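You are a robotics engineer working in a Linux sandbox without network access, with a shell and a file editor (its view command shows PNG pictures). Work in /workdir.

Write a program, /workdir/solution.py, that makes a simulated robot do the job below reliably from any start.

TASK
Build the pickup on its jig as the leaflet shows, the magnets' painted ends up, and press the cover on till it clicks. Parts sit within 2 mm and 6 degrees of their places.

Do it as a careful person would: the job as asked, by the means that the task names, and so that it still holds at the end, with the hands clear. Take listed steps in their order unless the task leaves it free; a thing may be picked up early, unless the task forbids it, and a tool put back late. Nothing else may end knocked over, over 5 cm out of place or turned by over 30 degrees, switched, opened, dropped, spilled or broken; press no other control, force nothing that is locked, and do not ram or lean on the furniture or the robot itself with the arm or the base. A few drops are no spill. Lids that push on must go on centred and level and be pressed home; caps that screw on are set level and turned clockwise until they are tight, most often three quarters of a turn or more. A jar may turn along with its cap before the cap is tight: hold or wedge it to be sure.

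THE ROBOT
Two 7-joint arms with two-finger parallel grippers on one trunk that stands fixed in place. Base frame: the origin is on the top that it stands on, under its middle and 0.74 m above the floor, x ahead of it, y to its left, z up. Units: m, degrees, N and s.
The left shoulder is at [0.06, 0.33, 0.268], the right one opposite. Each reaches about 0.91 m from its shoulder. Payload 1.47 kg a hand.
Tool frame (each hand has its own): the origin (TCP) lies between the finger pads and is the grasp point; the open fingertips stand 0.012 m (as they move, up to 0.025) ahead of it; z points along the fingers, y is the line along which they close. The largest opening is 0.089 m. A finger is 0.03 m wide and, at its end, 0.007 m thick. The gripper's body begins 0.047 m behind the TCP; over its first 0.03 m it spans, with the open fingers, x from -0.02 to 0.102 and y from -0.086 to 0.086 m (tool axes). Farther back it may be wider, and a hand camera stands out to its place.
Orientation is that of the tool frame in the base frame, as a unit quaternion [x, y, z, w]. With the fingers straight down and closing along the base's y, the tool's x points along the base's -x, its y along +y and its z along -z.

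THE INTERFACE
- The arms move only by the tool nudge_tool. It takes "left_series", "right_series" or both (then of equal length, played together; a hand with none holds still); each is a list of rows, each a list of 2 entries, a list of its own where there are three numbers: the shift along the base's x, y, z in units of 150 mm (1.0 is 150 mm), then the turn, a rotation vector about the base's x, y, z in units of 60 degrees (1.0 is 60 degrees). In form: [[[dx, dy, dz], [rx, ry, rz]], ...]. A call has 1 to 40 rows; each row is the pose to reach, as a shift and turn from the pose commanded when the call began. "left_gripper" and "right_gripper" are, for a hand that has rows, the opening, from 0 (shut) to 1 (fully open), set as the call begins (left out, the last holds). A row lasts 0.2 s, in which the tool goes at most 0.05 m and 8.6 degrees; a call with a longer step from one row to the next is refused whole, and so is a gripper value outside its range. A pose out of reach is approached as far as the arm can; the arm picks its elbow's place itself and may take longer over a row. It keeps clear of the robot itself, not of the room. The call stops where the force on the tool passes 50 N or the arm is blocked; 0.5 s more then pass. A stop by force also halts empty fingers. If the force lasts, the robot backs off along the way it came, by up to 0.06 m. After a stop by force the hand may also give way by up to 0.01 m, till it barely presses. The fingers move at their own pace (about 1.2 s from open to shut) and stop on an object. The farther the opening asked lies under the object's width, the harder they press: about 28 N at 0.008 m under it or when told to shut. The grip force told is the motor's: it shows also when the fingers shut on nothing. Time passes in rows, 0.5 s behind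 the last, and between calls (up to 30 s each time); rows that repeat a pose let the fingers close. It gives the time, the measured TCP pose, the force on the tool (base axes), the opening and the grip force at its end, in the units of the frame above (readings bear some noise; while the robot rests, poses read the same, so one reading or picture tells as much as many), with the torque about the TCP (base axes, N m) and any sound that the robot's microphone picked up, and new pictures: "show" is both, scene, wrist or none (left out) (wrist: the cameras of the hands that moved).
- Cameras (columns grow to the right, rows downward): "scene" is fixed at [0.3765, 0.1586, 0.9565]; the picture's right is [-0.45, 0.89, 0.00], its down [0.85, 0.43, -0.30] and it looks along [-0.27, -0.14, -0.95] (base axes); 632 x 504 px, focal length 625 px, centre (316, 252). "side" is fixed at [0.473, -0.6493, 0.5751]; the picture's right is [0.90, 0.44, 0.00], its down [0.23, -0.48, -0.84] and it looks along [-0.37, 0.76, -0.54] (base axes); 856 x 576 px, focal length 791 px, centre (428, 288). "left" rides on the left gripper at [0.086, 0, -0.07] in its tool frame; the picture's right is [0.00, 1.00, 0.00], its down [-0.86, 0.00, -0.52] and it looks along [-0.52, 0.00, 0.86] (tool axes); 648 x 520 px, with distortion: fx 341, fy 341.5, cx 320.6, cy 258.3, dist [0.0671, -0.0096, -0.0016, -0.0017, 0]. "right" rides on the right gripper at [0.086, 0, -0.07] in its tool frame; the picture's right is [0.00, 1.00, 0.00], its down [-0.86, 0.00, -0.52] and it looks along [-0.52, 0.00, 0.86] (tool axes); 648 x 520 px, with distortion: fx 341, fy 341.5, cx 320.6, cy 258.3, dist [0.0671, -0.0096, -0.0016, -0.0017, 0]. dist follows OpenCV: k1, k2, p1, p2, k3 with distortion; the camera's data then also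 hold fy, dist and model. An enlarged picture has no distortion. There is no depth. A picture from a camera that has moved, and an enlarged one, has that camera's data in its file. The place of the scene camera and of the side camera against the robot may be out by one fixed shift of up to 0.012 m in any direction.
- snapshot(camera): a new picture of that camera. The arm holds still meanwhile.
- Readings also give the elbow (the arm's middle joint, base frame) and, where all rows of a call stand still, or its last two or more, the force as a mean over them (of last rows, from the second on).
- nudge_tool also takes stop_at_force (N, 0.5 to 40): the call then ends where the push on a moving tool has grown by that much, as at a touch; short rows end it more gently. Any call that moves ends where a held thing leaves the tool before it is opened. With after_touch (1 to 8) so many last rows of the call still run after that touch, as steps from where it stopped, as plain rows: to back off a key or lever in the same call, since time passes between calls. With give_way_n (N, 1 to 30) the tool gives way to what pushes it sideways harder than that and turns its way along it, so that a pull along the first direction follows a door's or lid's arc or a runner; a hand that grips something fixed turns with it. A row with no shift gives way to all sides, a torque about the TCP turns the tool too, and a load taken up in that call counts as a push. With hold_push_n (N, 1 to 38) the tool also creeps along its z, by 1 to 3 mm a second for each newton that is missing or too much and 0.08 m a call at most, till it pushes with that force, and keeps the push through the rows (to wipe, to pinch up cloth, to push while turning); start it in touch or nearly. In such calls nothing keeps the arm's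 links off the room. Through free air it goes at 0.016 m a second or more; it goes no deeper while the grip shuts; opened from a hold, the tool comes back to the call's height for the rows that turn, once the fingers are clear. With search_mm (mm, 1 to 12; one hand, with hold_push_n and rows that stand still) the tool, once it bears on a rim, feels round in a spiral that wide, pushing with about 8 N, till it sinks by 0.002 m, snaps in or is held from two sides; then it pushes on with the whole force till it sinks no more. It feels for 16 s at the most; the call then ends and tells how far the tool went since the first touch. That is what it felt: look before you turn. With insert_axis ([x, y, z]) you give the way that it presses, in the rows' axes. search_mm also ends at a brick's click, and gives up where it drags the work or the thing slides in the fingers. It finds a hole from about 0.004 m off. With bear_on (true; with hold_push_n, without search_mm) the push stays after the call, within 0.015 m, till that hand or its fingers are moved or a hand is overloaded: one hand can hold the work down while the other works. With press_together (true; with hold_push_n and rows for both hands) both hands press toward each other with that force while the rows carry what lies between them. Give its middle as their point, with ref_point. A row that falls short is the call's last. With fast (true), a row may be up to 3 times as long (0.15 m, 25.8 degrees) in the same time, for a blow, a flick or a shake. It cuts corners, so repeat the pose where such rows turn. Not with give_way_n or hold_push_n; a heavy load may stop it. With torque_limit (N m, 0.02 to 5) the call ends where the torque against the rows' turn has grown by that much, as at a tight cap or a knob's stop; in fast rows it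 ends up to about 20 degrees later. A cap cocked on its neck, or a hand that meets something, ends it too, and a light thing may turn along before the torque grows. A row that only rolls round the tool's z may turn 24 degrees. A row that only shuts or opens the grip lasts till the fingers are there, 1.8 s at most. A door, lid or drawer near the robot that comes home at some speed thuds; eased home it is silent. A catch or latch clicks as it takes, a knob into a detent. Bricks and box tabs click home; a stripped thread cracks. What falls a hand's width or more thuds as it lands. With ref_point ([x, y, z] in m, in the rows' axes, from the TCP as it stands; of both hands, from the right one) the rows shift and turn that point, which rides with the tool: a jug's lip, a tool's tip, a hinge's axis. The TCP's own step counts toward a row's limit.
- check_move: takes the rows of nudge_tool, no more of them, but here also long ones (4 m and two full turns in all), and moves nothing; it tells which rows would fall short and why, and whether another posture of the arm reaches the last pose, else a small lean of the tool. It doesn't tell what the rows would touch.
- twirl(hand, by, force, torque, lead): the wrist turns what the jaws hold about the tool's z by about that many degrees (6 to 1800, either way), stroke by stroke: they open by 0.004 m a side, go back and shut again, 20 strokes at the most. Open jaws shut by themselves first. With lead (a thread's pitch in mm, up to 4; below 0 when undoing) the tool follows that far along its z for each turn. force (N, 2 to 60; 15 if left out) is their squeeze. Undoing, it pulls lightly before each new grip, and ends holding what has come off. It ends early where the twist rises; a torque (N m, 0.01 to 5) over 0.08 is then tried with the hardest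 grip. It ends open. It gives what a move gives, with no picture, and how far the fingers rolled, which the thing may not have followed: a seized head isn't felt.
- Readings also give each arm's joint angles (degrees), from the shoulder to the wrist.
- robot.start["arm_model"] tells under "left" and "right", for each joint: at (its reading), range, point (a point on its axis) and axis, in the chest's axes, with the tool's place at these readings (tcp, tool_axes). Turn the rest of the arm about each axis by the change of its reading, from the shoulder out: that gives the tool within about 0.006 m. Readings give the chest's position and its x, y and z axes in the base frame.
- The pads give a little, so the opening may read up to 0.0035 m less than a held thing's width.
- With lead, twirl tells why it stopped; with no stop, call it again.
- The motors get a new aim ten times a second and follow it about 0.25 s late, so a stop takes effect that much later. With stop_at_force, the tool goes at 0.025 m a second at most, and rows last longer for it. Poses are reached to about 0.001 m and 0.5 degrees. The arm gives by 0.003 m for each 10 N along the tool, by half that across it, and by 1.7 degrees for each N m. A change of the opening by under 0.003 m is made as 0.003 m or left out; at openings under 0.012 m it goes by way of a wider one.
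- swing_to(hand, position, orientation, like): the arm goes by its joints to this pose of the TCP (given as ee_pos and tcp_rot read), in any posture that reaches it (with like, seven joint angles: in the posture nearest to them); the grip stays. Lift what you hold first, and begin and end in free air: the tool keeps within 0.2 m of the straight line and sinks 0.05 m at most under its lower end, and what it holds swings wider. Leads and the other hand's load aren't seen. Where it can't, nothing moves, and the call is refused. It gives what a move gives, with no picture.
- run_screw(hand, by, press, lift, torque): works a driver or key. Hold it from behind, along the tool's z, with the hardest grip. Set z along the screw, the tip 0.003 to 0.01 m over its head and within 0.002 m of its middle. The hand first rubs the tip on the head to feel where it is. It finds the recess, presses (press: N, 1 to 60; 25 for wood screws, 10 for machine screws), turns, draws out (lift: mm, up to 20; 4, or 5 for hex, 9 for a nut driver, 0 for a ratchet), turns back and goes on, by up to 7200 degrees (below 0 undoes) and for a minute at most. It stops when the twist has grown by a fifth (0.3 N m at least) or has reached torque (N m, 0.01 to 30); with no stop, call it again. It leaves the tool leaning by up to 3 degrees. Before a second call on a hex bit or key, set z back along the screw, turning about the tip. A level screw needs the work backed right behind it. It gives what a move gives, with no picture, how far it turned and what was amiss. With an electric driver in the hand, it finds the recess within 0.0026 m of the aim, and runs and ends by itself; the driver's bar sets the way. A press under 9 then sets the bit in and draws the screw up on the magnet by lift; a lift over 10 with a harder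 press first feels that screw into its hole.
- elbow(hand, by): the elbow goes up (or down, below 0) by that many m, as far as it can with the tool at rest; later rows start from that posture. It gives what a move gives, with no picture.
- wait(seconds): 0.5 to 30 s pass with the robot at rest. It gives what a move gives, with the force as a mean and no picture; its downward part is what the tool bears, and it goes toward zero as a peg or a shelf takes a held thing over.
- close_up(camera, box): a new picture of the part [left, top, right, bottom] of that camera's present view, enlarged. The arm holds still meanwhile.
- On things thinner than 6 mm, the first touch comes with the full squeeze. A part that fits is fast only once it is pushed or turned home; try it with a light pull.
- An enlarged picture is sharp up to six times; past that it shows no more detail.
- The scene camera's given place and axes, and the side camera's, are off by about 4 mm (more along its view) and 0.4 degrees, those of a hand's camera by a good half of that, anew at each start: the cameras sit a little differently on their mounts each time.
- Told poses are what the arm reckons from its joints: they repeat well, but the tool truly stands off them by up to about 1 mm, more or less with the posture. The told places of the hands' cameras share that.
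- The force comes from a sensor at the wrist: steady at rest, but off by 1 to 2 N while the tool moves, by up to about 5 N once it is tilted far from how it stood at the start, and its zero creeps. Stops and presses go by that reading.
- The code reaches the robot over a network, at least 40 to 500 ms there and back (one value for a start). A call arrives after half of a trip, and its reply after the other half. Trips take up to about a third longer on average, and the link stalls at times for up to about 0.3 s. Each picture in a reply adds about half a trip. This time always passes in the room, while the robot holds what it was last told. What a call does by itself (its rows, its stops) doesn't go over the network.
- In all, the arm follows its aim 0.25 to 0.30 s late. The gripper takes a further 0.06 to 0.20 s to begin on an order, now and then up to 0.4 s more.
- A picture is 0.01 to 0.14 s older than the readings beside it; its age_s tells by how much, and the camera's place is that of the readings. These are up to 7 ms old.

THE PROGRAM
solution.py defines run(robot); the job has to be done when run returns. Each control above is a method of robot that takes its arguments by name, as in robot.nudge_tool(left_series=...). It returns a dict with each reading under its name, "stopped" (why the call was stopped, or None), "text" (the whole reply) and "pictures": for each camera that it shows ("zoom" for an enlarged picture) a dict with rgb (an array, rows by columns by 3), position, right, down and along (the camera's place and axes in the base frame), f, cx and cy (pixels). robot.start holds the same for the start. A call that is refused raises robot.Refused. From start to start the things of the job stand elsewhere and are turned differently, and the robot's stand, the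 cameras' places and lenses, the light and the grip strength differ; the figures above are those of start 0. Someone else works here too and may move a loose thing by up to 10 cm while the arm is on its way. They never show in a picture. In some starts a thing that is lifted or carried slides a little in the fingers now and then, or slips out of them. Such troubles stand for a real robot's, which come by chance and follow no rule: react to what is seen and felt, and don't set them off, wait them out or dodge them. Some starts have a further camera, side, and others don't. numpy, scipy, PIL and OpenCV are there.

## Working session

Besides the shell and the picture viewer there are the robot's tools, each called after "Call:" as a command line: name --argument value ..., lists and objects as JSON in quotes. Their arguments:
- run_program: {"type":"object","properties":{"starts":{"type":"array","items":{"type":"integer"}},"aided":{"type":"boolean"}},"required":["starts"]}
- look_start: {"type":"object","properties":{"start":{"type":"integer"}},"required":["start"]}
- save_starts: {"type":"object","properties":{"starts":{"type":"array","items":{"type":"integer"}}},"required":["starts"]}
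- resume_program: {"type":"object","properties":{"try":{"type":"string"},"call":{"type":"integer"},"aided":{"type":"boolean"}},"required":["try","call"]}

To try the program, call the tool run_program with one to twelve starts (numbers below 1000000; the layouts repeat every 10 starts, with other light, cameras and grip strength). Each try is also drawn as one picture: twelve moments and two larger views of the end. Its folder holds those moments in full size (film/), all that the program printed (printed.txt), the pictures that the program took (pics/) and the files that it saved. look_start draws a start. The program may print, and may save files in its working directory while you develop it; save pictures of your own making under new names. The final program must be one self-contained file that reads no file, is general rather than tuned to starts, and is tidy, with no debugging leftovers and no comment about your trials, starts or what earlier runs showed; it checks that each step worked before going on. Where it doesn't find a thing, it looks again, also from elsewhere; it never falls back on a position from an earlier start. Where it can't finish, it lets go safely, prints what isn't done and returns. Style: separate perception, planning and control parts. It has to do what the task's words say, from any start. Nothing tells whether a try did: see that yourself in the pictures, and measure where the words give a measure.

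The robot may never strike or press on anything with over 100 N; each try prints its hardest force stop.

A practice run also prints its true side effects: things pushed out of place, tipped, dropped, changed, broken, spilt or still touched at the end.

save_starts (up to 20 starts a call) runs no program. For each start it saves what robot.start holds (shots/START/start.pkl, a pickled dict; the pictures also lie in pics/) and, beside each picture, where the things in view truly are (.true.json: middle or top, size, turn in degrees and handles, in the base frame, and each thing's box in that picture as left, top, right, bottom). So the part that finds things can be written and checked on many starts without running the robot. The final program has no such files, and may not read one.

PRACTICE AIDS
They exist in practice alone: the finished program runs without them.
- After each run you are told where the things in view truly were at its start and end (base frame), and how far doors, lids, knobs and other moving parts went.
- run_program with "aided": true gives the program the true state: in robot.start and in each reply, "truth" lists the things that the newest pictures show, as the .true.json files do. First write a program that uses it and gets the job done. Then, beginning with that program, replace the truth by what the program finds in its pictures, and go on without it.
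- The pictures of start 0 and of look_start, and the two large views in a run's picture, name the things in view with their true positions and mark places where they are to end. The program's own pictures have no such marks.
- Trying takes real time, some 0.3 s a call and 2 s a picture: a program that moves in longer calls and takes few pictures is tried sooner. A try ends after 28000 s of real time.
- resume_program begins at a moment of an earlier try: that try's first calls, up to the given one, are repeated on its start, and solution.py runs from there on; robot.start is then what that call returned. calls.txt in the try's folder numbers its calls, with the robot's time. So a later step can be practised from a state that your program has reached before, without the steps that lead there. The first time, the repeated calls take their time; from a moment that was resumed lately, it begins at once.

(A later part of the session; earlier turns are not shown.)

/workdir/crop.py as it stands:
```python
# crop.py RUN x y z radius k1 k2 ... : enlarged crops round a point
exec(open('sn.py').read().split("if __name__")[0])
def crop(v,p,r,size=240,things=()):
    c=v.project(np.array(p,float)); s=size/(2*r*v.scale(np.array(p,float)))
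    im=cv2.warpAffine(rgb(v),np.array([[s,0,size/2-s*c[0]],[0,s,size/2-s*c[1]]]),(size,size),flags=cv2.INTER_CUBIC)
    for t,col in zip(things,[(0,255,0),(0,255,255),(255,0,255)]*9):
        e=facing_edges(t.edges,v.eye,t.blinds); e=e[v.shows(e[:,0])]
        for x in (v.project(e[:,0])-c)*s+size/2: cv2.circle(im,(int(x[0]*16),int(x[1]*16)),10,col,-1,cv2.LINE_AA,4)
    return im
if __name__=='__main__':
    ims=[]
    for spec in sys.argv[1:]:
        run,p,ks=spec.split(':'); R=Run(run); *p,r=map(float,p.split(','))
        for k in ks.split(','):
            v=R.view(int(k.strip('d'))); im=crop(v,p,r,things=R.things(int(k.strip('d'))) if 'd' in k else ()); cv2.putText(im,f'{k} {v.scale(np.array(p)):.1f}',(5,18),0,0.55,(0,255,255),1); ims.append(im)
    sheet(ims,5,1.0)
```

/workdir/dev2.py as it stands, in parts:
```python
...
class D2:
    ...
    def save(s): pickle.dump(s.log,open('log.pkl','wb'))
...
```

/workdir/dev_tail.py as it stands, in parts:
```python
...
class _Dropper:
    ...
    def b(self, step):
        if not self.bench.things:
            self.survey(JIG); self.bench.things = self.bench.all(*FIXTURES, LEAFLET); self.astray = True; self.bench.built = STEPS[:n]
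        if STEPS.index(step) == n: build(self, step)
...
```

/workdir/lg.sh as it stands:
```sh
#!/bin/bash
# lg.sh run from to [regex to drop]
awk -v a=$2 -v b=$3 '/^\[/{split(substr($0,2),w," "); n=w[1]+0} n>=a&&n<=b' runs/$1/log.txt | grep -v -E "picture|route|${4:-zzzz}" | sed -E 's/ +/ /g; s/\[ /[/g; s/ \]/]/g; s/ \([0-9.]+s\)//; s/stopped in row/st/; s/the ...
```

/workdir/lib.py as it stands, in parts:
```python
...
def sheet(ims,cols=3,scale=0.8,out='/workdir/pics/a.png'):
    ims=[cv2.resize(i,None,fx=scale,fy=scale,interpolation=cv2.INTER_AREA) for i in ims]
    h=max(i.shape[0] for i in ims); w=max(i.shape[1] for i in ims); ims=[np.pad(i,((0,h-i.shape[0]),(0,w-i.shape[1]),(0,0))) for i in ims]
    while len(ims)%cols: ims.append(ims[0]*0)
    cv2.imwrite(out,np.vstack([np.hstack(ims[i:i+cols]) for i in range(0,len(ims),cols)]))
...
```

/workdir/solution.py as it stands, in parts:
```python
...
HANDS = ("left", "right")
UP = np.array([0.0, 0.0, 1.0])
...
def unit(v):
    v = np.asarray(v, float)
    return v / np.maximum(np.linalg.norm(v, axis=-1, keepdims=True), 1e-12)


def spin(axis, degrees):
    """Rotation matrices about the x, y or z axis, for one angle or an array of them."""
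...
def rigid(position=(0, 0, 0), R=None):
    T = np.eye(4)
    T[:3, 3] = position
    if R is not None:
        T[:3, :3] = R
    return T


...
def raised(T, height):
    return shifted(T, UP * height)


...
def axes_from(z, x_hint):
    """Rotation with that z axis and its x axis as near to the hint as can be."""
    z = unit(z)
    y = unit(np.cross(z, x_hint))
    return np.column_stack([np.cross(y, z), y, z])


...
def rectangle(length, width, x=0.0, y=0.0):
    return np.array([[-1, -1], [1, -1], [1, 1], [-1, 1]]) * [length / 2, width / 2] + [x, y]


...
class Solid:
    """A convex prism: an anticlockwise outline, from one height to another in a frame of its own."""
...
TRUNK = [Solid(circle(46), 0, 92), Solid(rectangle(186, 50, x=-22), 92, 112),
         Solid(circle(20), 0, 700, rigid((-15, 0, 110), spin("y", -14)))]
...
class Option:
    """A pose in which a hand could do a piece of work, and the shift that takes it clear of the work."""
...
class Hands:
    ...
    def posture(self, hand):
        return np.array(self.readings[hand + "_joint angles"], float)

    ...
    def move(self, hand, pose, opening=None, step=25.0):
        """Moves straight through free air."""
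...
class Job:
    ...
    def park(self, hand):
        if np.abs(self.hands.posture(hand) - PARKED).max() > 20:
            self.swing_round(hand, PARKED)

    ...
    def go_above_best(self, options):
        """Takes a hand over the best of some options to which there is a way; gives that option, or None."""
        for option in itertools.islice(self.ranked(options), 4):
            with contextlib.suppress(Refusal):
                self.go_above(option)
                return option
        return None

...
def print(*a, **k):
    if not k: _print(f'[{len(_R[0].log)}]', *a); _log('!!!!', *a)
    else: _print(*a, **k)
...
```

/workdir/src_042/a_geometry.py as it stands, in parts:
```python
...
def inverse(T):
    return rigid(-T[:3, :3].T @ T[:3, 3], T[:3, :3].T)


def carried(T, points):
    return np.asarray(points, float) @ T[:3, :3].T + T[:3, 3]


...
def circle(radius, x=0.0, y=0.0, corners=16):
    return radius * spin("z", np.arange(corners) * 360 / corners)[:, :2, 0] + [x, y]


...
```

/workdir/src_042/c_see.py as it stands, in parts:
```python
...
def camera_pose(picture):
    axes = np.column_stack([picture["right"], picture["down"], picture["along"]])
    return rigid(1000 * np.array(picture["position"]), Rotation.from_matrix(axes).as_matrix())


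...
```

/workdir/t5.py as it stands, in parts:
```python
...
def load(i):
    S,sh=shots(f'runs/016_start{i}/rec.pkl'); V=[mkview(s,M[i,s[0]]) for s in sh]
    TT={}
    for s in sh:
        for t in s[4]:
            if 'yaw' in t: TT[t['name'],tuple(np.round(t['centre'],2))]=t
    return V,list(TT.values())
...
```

View /workdir/runs/045_start0/film.png

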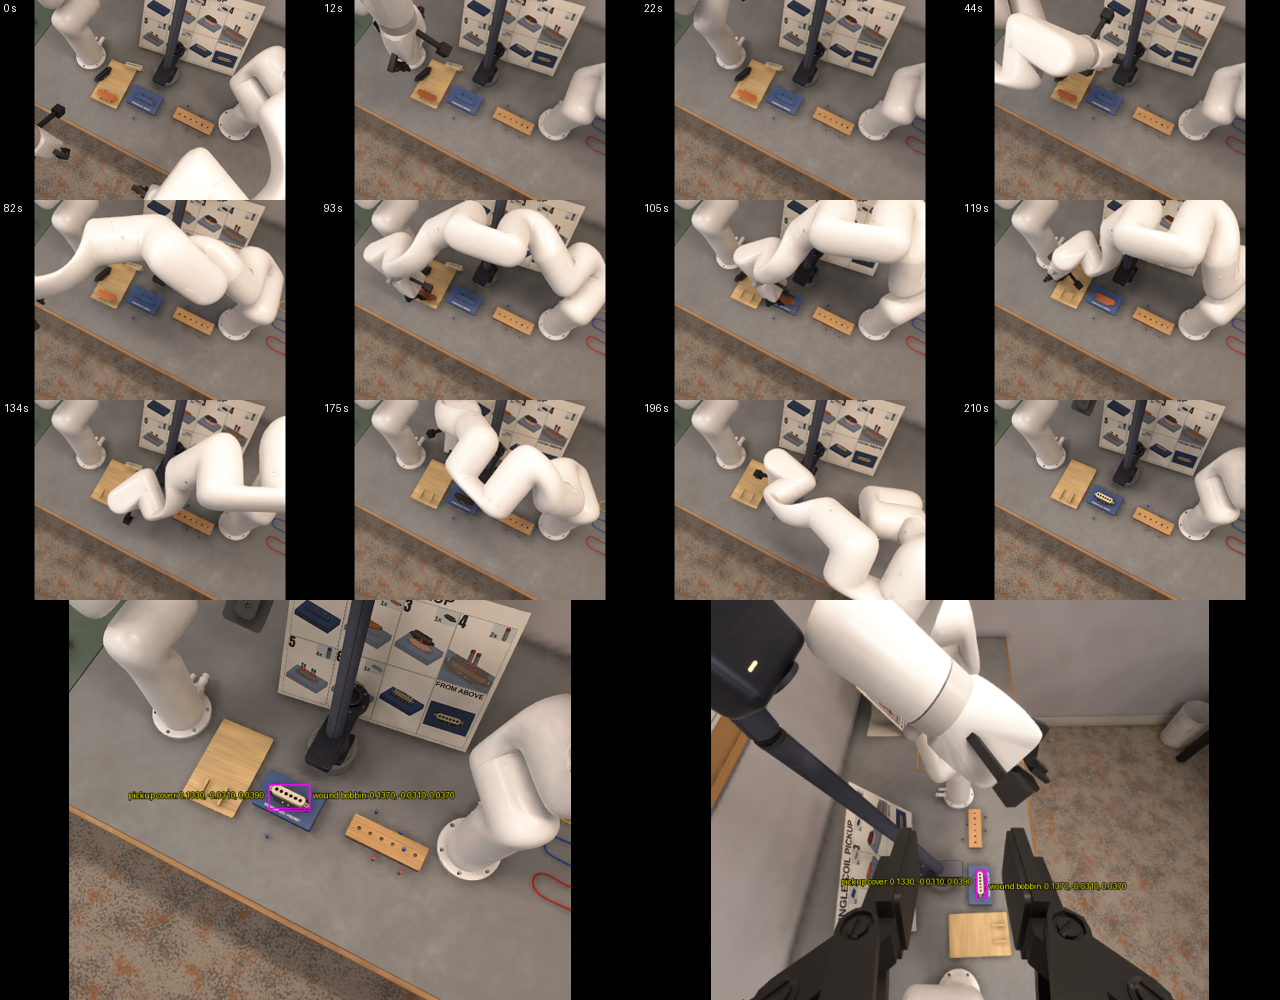

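```bash
cd /workdir && cat src/d_arm.py | sed -n 1,62p; cat src/*.py > solution.py; cat >> solution.py <<'EOF'

import pickle
def run(robot):
    j = Job(robot); pics = []
    TRUNK.append(Solid(rectangle(300, 220, x=-130), 560, 950))
    for hand in HANDS:
        tool = j.hands.tool(hand); j.hands.move(hand, raised(tool, max(380 - tool[2, 3], 0)))
    for hand in HANDS: j.park(hand)
    for hand, eye in (('right', (-60, -400, 780)), ('right', (380, -20, 760)), ('right', (200, -250, 900)), ('left', (-60, 400, 780))):
        opts = []
        z = unit(np.array([-110, 0, 740.]) - eye)
        for roll in range(0, 360, 20):
            R = axes_from(z, UP) @ spin('z', roll) @ spin('y', 12)
            opts.append(Option(hand, rigid(eye - R @ j.eyes.mounts[hand][:3, 3], R), 0))
        j.behind = []
        o = j.go_above_best(opts); print(hand, eye, o and o.posture.round())
        if o: pics.append(robot.snapshot(camera=hand)['pictures'][hand])
    pickle.dump(pics, open('head.pkl', 'wb'))
EOF
```

```text
# ======================================================================================
# Planning: the robot's shape and reach
# ======================================================================================

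def beads(start, end, radius, spacing=28.0):
    """Spheres (x, y, z, radius) strung from one point to another."""
    count = int(np.ceil(np.linalg.norm(np.subtract(end, start)) / spacing)) + 1
    return np.c_[np.linspace(start, end, count), np.full(count, float(radius))]


@cache
def hand_spheres(opening):
    """The gripper without its fingertips, with the camera, in the tool frame."""
    w = opening / 2
    parts = [beads((0, 0, -150), (0, 0, -120), 40), beads((40, 0, -112), (88, 0, -82), 11, 15),
             beads((99, -4, -78), (99, 4, -78), 21), beads((-42, -13, -107), (-42, 13, -107), 17),
             beads((-42, -13, -92), (-42, 13, -92), 17)]
    for s in (-1, 1):
        parts += [beads((0, 20 * s, -110), (0, 26 * s, -72), 31),
                  beads((0, 48 * s, -66), (0, (w + 24) * s, tip_reach(opening) - 58), 17, 18),
                  beads((0, (w + 9) * s, tip_reach(opening) - 42), (0, (w + 4) * s, tip_reach(opening) - 28), 12, 14)]
    return np.vstack(parts)


@cache
def guard_spheres(opening):
    """The room that the robot's control keeps between a hand and the arms' columns, in the tool frame."""
    jaws = [[(0, s * (42.6 + 0.3 * opening), -47, 36.5), (0, s * (0.45 * opening - 2.6), 9.7, 43.8)] for s in (-1, 1)]
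    return np.array([(97, 0, -75, 32), (-28, 0, -87, 52), *jaws[0], *jaws[1]])


LOAD_SPHERE = np.array([0.0, 0, 10, 45])


class Arm:
    """Kinematics of one arm. Postures are arrays of seven joint angles, singly or in stacks."""

    UPPER = np.array([52.5, 0.0, 293.0])
    FORE = np.array([-77.5, 0.0, 342.5])
    WRIST_TO_TCP = np.array([-76.0, 0.0, 246.8])
    FLIP = np.diag([-1.0, -1.0, 1.0])
    LINKS = ((0, (0, 0, -240), (0, 0, -20), 46), (1, (0, -5, 0), (0, 30, 0), 51),
             (2, (0, 78, 0), (0, 74, 107), 49), (2, (0, 45, 122), (0, 0, 132), 47), (2, (0, 0, 160), (0, 0, 200), 45),
             (3, (15, 0, 230), (52, 0, 293), 47), (4, (0, -72, 0), (-70, -72, 95), 46),
             (4, (-77, -40, 110), (-77, 0, 100), 45), (4, (-77, 0, 130), (-77, 0, 190), 43),
             (5, (0, -20, -130), (0, -58, -90), 38), (5, (0, -60, -60), (0, -50, 0), 40),
             (6, (0, 25, 0), (-76, 0, 0), 44), (6, (-76, 0, 25), (-76, 0, 80), 41))
    COLUMN = np.array([(16, 0, 64, 47), (-23, -6, 67, 54), (-9, 2, 127, 42), (11, -4, 139, 43), (-4, 3, 188, 50), (0, 0, 250, 53)])

    def __init__(self, start, hand):
        model = start["arm_model"][hand]
        chest = np.array(start["chest axes"]).T
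        self.shoulder = 1000 * (chest @ model["point"][0] + start["chest position"])
        self.side = float(np.sign(model["axis"][0][2]))
        self.signs = np.array([self.side, 1.0] * 3 + [self.side])
        self.limits = np.array(model["range"])
        strings = [(link, beads(a, b, r) * [1, self.side, 1, 1]) for link, a, b, r in self.LINKS]
        self.link_of = np.concatenate([np.full(len(s), link) for link, s in strings])
        self.link_spheres = np.vstack([s for _, s in strings])
        self.column = self.COLUMN * [1, -np.sign(self.shoulder[1]), 1, 1] + np.r_[self.shoulder[:2], 0, 0]
```

Call:
run_program --starts '[1]' --aided true

```text
start 1: the program ran to its end; ended at 75 s after 41 calls; force stops 0; side effects: none; picture: runs/046_start1/film.png
truly, at the start (base frame, m): copper base plate middle [0.116, 0.02, 0.018], turned -88.0 degrees; wound bobbin middle [0.18, 0.022, 0.017], turned -88.0 degrees; blue-tipped pole magnet middle [0.103, -0.237, 0.01], turned -164.0 degrees; blue-tipped pole magnet middle [0.208, -0.401, 0.01], turned 106.0 degrees; red-tipped pole magnet middle [0.177, -0.344, 0.021], turned 90.0 degrees; red-tipped pole magnet middle [0.144, -0.406, 0.011], turned 37.0 degrees; blue-tipped pole magnet middle [0.215, -0.369, 0.01], turned -91.0 degrees; blue-tipped pole magnet middle [0.134, -0.431, 0.01], turned -4.0 degrees; pickup cover middle [0.24, 0.025, 0.016], turned -88.0 degrees; pickup leaflet middle [0.477, -0.176, 0.133], turned -76.0 degrees; red plug middle [0.219, -0.8, 0.006], turned 90.0 degrees; red patch lead middle [0.24, -0.717, 0.003]; red plug middle [0.259, -0.8, 0.006], turned 86.0 degrees; blue plug middle [0.301, -0.8, 0.006], turned 125.0 degrees; blue patch lead middle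 [0.321, -0.716, 0.003]; blue plug middle [0.341, -0.8, 0.006], turned 87.0 degrees
truly, at the end (base frame, m): copper base plate middle [0.116, 0.02, 0.018], turned -88.0 degrees; wound bobbin middle [0.18, 0.022, 0.017], turned -88.0 degrees; blue-tipped pole magnet middle [0.103, -0.237, 0.01], turned -164.0 degrees; blue-tipped pole magnet middle [0.208, -0.401, 0.01], turned 106.0 degrees; red-tipped pole magnet middle [0.177, -0.344, 0.021], turned 90.0 degrees; red-tipped pole magnet middle [0.144, -0.406, 0.011], turned 37.0 degrees; blue-tipped pole magnet middle [0.215, -0.369, 0.01], turned -91.0 degrees; blue-tipped pole magnet middle [0.134, -0.431, 0.01], turned -4.0 degrees; pickup cover middle [0.24, 0.025, 0.016], turned -88.0 degrees
right (-60, -400, 780) [ 100.  -58.    8.   72.    2.   90. -132.]
right (380, -20, 760) [ -5.  74. 141.  59.   6. 100.  24.]
right (200, -250, 900) [133. -60. -14.  71.   4.  92.  24.]
left (-60, 400, 780) [ 103.  -66.    6.   85.    3.   83. -114.]
```

```bash
cd /workdir && cat > t71.py <<'EOF'
exec(open('lib.py').read())
pics=pickle.load(open('runs/046_start1/head.pkl','rb')); ims=[]
extra=eval(sys.argv[1]) if len(sys.argv)>1 else []
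for p in pics:
    K=np.array([[p['f'],0,p['cx']],[0,p['f'],p['cy']],[0,0,1]]); im=cv2.undistort(p['rgb'][...,::-1].copy(),K,np.array(p.get('dist',[0.067,-0.01,0,0,0]),float)); T=camera_pose(p)
    im=np.clip(255*(im/255.)**0.7,0,255).astype('u1')
    def px(P): c=carried(inverse(T),P); return (c[...,:2]/c[...,2:]*p['f']+[p['cx'],p['cy']])
    for s in TRUNK[2:]+extra:
        c=px(s.corners).astype(np.int32); cv2.polylines(im,[cv2.convexHull(c)],True,(0,255,0),1)
    for x in range(-300,101,50):
        for z in range(500,951,50):
            if p is pics[0] or p is pics[3]: cv2.circle(im,tuple(px(np.array([x,0,z])).astype(int).tolist()),3 if x%100==0 and z%100==0 else 1,(0,0,255) if (x,z)!=(-100,700) else (255,0,255),-1)
    if p is pics[1]:
        for y in range(-150,151,50):
            for z in range(500,951,50): cv2.circle(im,tuple(px(np.array([-100,y,z])).astype(int).tolist()),3 if y%100==0 and z%100==0 else 1,(0,0,255) if (y,z)!=(0,700) else (255,0,255),-1)
    ims.append(im)
sheet(ims,2,1.0)
EOF
python3 t71.py
```

```text
(no output)
```

View /workdir/pics/a.png

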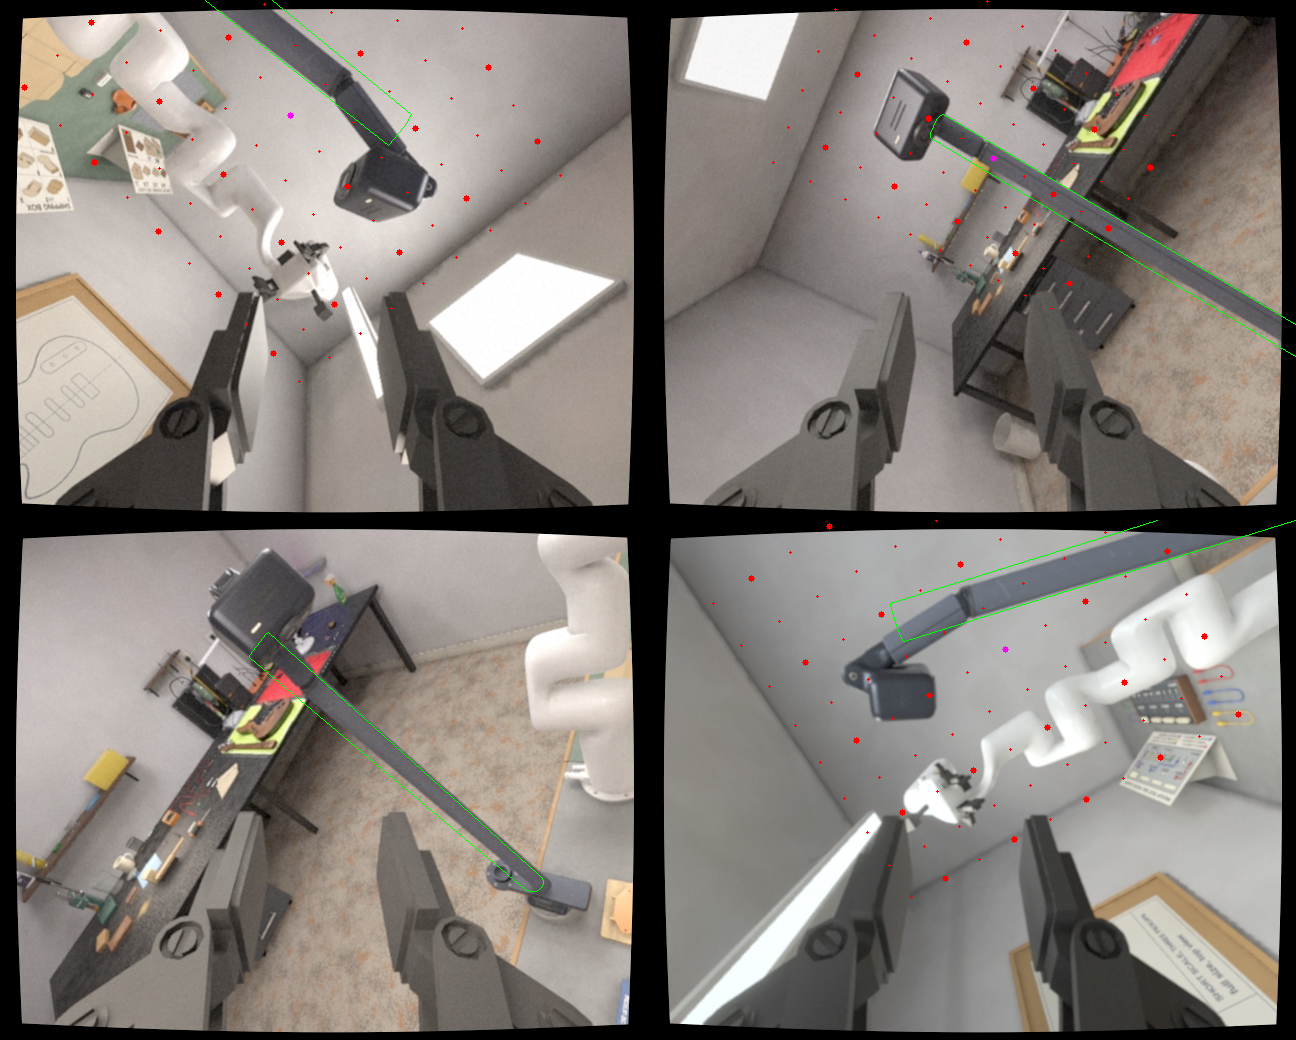

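```bash
cd /workdir && python3 t71.py "[Solid(rectangle(125,128,x=-127),778,888)]"; python3 - <<'EOF'
from PIL import Image
a=Image.open('/workdir/pics/a.png'); o=Image.new('RGB',(1200,300))
for i,(x,y) in enumerate([(380,170),(915,120),(260,610),(900,680)]): o.paste(a.crop((x-110,y-110,x+110,y+110)).resize((300,300)),(300*i,0))
o.save('/workdir/pics/b.png')
EOF
```

```text
(no output)
```

View /workdir/pics/b.png

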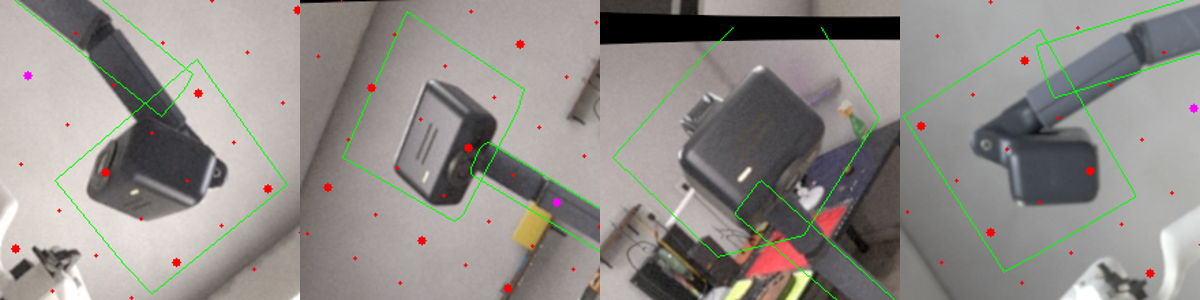

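```bash
cd /workdir && ./lg.sh 045_start7 100 158 "swing|true_mount|<jig|<rack|<cover|<red|<blue|review|make_room|look_closer|explore|<board|follow_up" | sed -E 's/\[[-0-9 ]{14,}\]//' | cut -c1-140 | tail -32;  ./lg.sh 045_start2 104 116 "zzz" | cut -c1-150 | grep -v "^ <"; python3 crop.py 045_start2:349,-69,7,90:165,170,172,174,180; cat t67.py; cat t63.py | head -30
```

```text
[101 217] nudge r [168.3 131. 121.7] w 0.0 F [-0.2 -0.3 0.]  
 <bobbin [166.3 145.1 9.4] y36 t0.6 s0.78/0.78 err[-1.3 -1.1 -0.1] tt0>
 <bobbin [167.1 146.1 9.7] y36 t1.4 s0.78/0.72 err[-0.6 -0.3 0.1] tt0>
[112 234] plan_pick <opt right c53 [167.1 145.3 41.7] lean1 yaw36 g0 >
[119 270] nudge r [167.2 144.3 121.4] w 26.0 F [0.1 -0.2 0.1]  
 <bobbin [168.5 147.1 11.3] y36 t0.2 s0.87/1.00 err[0.9 0.8 1.8] tt0>
[121 275] nudge r [168.7 146.9 121.6] w 26.0 F [0. -0.3 0.1]  
[122 276] nudge r [168.6 147. 65.5] w 26.0 F [-0.1 -0.3 0.]  
[123 276] measure <bobbin [168.5 147.2 11.] y36 t0.0 s0.88/0.98 err[0.9 1. 1.5] tt0>
[124 278] nudge r [168.7 146.7 61.8] w 26.0 F [-0.1 -0.5 0.2]  
[125 280] nudge r [168.2 147.4 42.7] w 26.0 F [0.1 -0.3 0.1]  stop_at_force=4 
[126 282] nudge r [168.2 147.4 42.6] w 16.1 F [0.1 -0.3 0.1]  
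[127 283] nudge r [168.7 147.2 64.7] w 16.1 F [0. -0.3 -0.9]  
[129 288] nudge r [166.5 13.4 76.7] w 0.0 F [-0.1 -0.4 0.]  st 19 (right hand): the held thing left the tool; the commanded pose is now the 
[129 288] !!!! bobbin: st 19 (right hand): the held thing left the tool; the commanded pose is now the measured one
[130 289] nudge r [166.6 13.8 121.4] w 0.0 F [0.1 -0.2 0.]  
 <bobbin [172.9 36. 29.1] y-47 t103.0 s0.77/0.65 err[-1. -0.4 -1.7] tt103>
 <bobbin [172.7 35.4 29.] y-48 t103.0 s0.61/1.00 err[-1.2 -1.1 -1.8] tt103>
[140 302] plan_pick <opt right c1026 [189. 50.1 38.5] lean13 yaw42 g0 >
 <bobbin [173.1 35.8 27.3] y-48 t99.6 s0.70/1.00 err[-0.9 -0.8 -3.] tt103>
[142 329] plan_pick <opt right c1028 [189.2 50.2 40.1] lean10 yaw42 g8 >
[148 347] nudge r [188.8 49.9 120.6] w 77.2 F [-0.3 -0.1 0.1]  
 <bobbin [175.2 36.6 32.5] y-48 t103.1 s0.80/1.00 err[1.3 0.1 1.7] tt103>
[150 350] nudge r [192.4 51.6 121.1] w 77.2 F [-0.2 0.1 0.4]  
[151 351] nudge r [192.1 51.5 78.] w 77.2 F [-0.4 0.1 -0.1]  
[152 351] measure <bobbin [174.7 36.7 31.9] y-48 t102.4 s0.78/1.00 err[0.8 0.2 1.2] tt103>
[153 352] nudge r [191.4 51.5 72.6] w 77.2 F [-0.4 -0.1 0.1]  
[154 356] nudge r [191.5 51.7 43.7] w 77.2 F [-0.4 -0.1 0.]  stop_at_force=4 
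[155 358] nudge r [191.5 51.8 43.9] w 66.9 F [-0.4 -0.1 0.4]  
[156 360] nudge r [191.7 51.4 78.1] w 49.5 F [-0.1 -0.6 0.1]  st 5 (right hand): the held thing left the tool; the commanded pose is now the
[156 360] !!!! bobbin: st 5 (right hand): the held thing left the tool; the commanded pose is now the measured one
[157 362] nudge r [191.3 51.5 120.8] w 0.0 F [-0.5 -0.2 0.]  
[104 215] review 
[104 215] follow_up <opt right c1015 [251.1 86.2 30.2] lean24 yaw76 g0 [66 23 2 103 -4 78 -7]>
[105 217] nudge r [250.4 86.5 120.3] w 30.0 F [0.4 -0.2 -0.3] [65 23 3 103 -5 78 -7] 
[106 218] nudge r [251.2 86.5 64.3] w 30.0 F [0.5 -0.4 -0.2] [64 28 3 105 -6 70 -6] 
[107 218] measure <cover [242.6 51.3 14.] y76 t180.0 s0.85/1.00 err[0.6 -0.7 0.] tt180>
[107 218] follow_up <opt right c1015 [251.1 86.2 30.2] lean24 yaw76 g0 [66 23 2 103 -4 78 -7]>
[108 220] nudge r [251.4 86.5 59.5] w 30.0 F [0.6 -0.7 -0.2] [64 29 3 105 -6 70 -6] 
[109 223] nudge r [251.1 86.3 31.] w 30.0 F [0.4 -0.5 -0.6] [64 32 3 106 -6 66 -5] stop_at_force=4 
[110 225] nudge r [251.2 86.3 30.8] w 20.1 F [0.2 -0.2 -0.5] [64 32 3 105 -6 66 -6] 
[111 227] nudge r [251.6 86.4 64.8] w 20.1 F [0.4 0.2 -0.4] [64 29 4 105 -6 71 -6] 
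[111 227] carry None
[112 230] nudge r [250.8 86.3 120.9] w 20.1 F [0.5 -0.5 -0.7] [63 23 4 103 -5 78 -6] 
[112 230] explore 5
[113 233] swing r [255.1 9.1 182.2] w 20.1 F [0.4 -0.4 -0.3] [58 16 0 104 4 94 100] dq 0 
[114 235] swing r [297.7 16.2 112.5] w 20.1 F [0.1 -0.1 -0.4] [91 49 -13 92 -38 108 148] dq 0 
[114 235] DROP
[115 238] nudge r [297.5 16.2 112.3] w 0.0 F [0.2 -0.3 -0.5] [91 49 -13 92 -38 108 148] 
[115 238] !!!! cover: the held thing left the tool
[115 238] explore 3
[116 240] swing r [314.2 -49.2 275.9] w 0.0 F [0.5 -0.6 -0.7] [91 6 -22 110 -32 101 107] dq 2 
exec(open('sn.py').read().split("if __name__")[0])
for s in sys.argv[1:]:
    R=Run(f'036_start{s}'); ks=[k for k,(n,kw,r) in enumerate(R.L,1) if n=='close_up' and k<28]
    last=[y for y in R.N if y[1]=='review'][2]; B=Bench(); B.things=[Thing(SH[m],q) for m,q in last[3] if m in('jig','rack','board','leaflet')]; out=[]
    for k in ks:
        v=R.view(k)
        if v.eye[2]<400: continue
        for shape in (BOBBIN,COVER):
            f=B.locate(shape,v)
            if f.roll: out.append(f'{shape.name[:3]}{f.roll} {f.support:.2f}/{f.sight:.1f}@{f.middle[0]:.0f},{f.middle[1]:.0f}'*int(f.merit>0.55))
    print(s,*filter(None,out),flush=True)
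exec(open('sn.py').read().split("if __name__")[0])
exec(open('crop.py').read().split('\n',2)[2].split('if __name__')[0])
CASES=[('027_start25',COVER,337,9999),('035_start0',COVER,128,200),('034_start6',COVER,320,999),('035_start2',BOBBIN,110,200),('022_start5',BOBBIN,235,999),('027_start23',BOBBIN,72,999),('035_start12',PLATE,42,70),('034_start8',BOBBIN,77,999)]
NM={COVER:'cover',BOBBIN:'bobbin',PLATE:'copper'}
ims=[]
for run,shape,a,b in [CASES[int(i)] for i in sys.argv[1:]]:
    R=Run(run); n=0
    for k,(nm,kw,r) in enumerate(R.L,1):
        if nm=='close_up' and a<=k<=b and n<8:
            x=[x for x in r['truth'] if NM[shape] in x['name']]
            if not x: continue
            p=1e3*np.array(x[0]['centre']); v=R.view(k)
            if not v.frames(p): continue
            B=Bench(); last=[y for y in R.N if y[1]=='review' and y[0]<=k][-1]; B.things=[Thing(SH[m],q) for m,q in last[3] if m in('jig','rack','board')]
            t0=time.time(); f=B.locate(shape,v); n+=1; c=f.middle-4*f.pose[:3,1]*(shape is not COVER)
            print(run,k,'px %.1f'%v.scale(p),'err',(c-p).round(1),'tilt',round(f.tilt),x[0]['tilt'],'s %.2f/%.2f'%(f.support,f.sight),'%.1fs'%(time.time()-t0))
            im=crop(v,p,55,things=[f]); cv2.putText(im,str(k),(5,18),0,0.55,(0,255,255),1); ims.append(im)
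sheet(ims,8,0.8,'/workdir/pics/a%s.png'%sys.argv[1])
```

```bash
cd /workdir && ls && wc -l src/*.py && cat mk.sh && cat sub.py
```

```text
chk.sh
crop.py
dev2.py
dev3.py
dev_tail.py
devlib.py
dims.py
e1.py
e10.py
e11.py
e2.py
e3.py
e4.py
e5.py
e6.py
e7.py
e8.py
e9.py
exp1.py
exp10.py
exp11.py
exp12.py
exp13.py
exp14.py
exp2.py
exp3.py
exp4.py
exp5.py
exp6.py
exp7.py
exp8.py
exp9.py
fit0.py
fit1.py
fit2.py
kin.py
lay.py
lg.sh
lib.py
mags.pkl
mk.sh
mont.py
mounts.pkl
o1.txt
o2.txt
ov.py
p.out
p1.py
p2.py
p3.py
p4.py
p5.py
p6.py
pics
pk.sh
plantest.py
pt2.py
pt3.py
q1.pkl
q2.pkl
q3.pkl
q4.pkl
q5.pkl
q6.pkl
reach.py
res0.pkl
res1.pkl
runs
sh2.py
shots
slips.py
sn.py
solution.py
src
src_022
src_027
src_034
src_039
src_042
start0
sub.py
t1.py
t10.py
t11.py
t12.py
t13.py
t14.py
t15.py
t16.py
t17.py
t18.py
t19.py
t2.py
t20.py
t21.py
t22.py
t23.py
t24.py
t25.py
t26.py
t27.py
t28.py
t29.py
t29b.py
t3.py
t30.py
t31.py
t32.py
t33.py
t34.py
t35.py
t36.py
t37.py
t38.py
t39.py
t4.py
t40.py
t41.py
t42.py
t43.py
t44.py
t45.py
t46.py
t47.py
t48.py
t49.py
t5.py
t50.py
t51.py
t52.py
t53.py
t54.py
t55.py
t56.py
t57.py
t58.py
t6.py
t60.py
t61.py
t62.py
t63.py
t64.py
t65.py
t66.py
t67.py
t68.py
t69.py
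t7.py
t70.py
t71.py
t8.py
t9.py
tr.py
why.py
   175 src/a_geometry.py
   360 src/b_models.py
   204 src/c_see.py
   193 src/c_see2.py
   174 src/c_see3.py
   139 src/d_arm.py
   408 src/e_plan.py
   170 src/f_control.py
   489 src/g_job.py
  2312 total
cd /workdir; cat src/*.py dev_tail.py | sed "s/DROPRATE/${1:-0}/; s/DROPMODE/$2/" > solution.py; python3 -m pyflakes solution.py 2>/dev/null | head; python3 -c "import ast;ast.parse(open('solution.py').read())"
def sub(path, a, b, n=1):
    path='/workdir/src/'+path if '/' not in path else path
    s=open(path).read(); assert a in s, (path, a); open(path,'w').write(s.replace(a,b,n))
```

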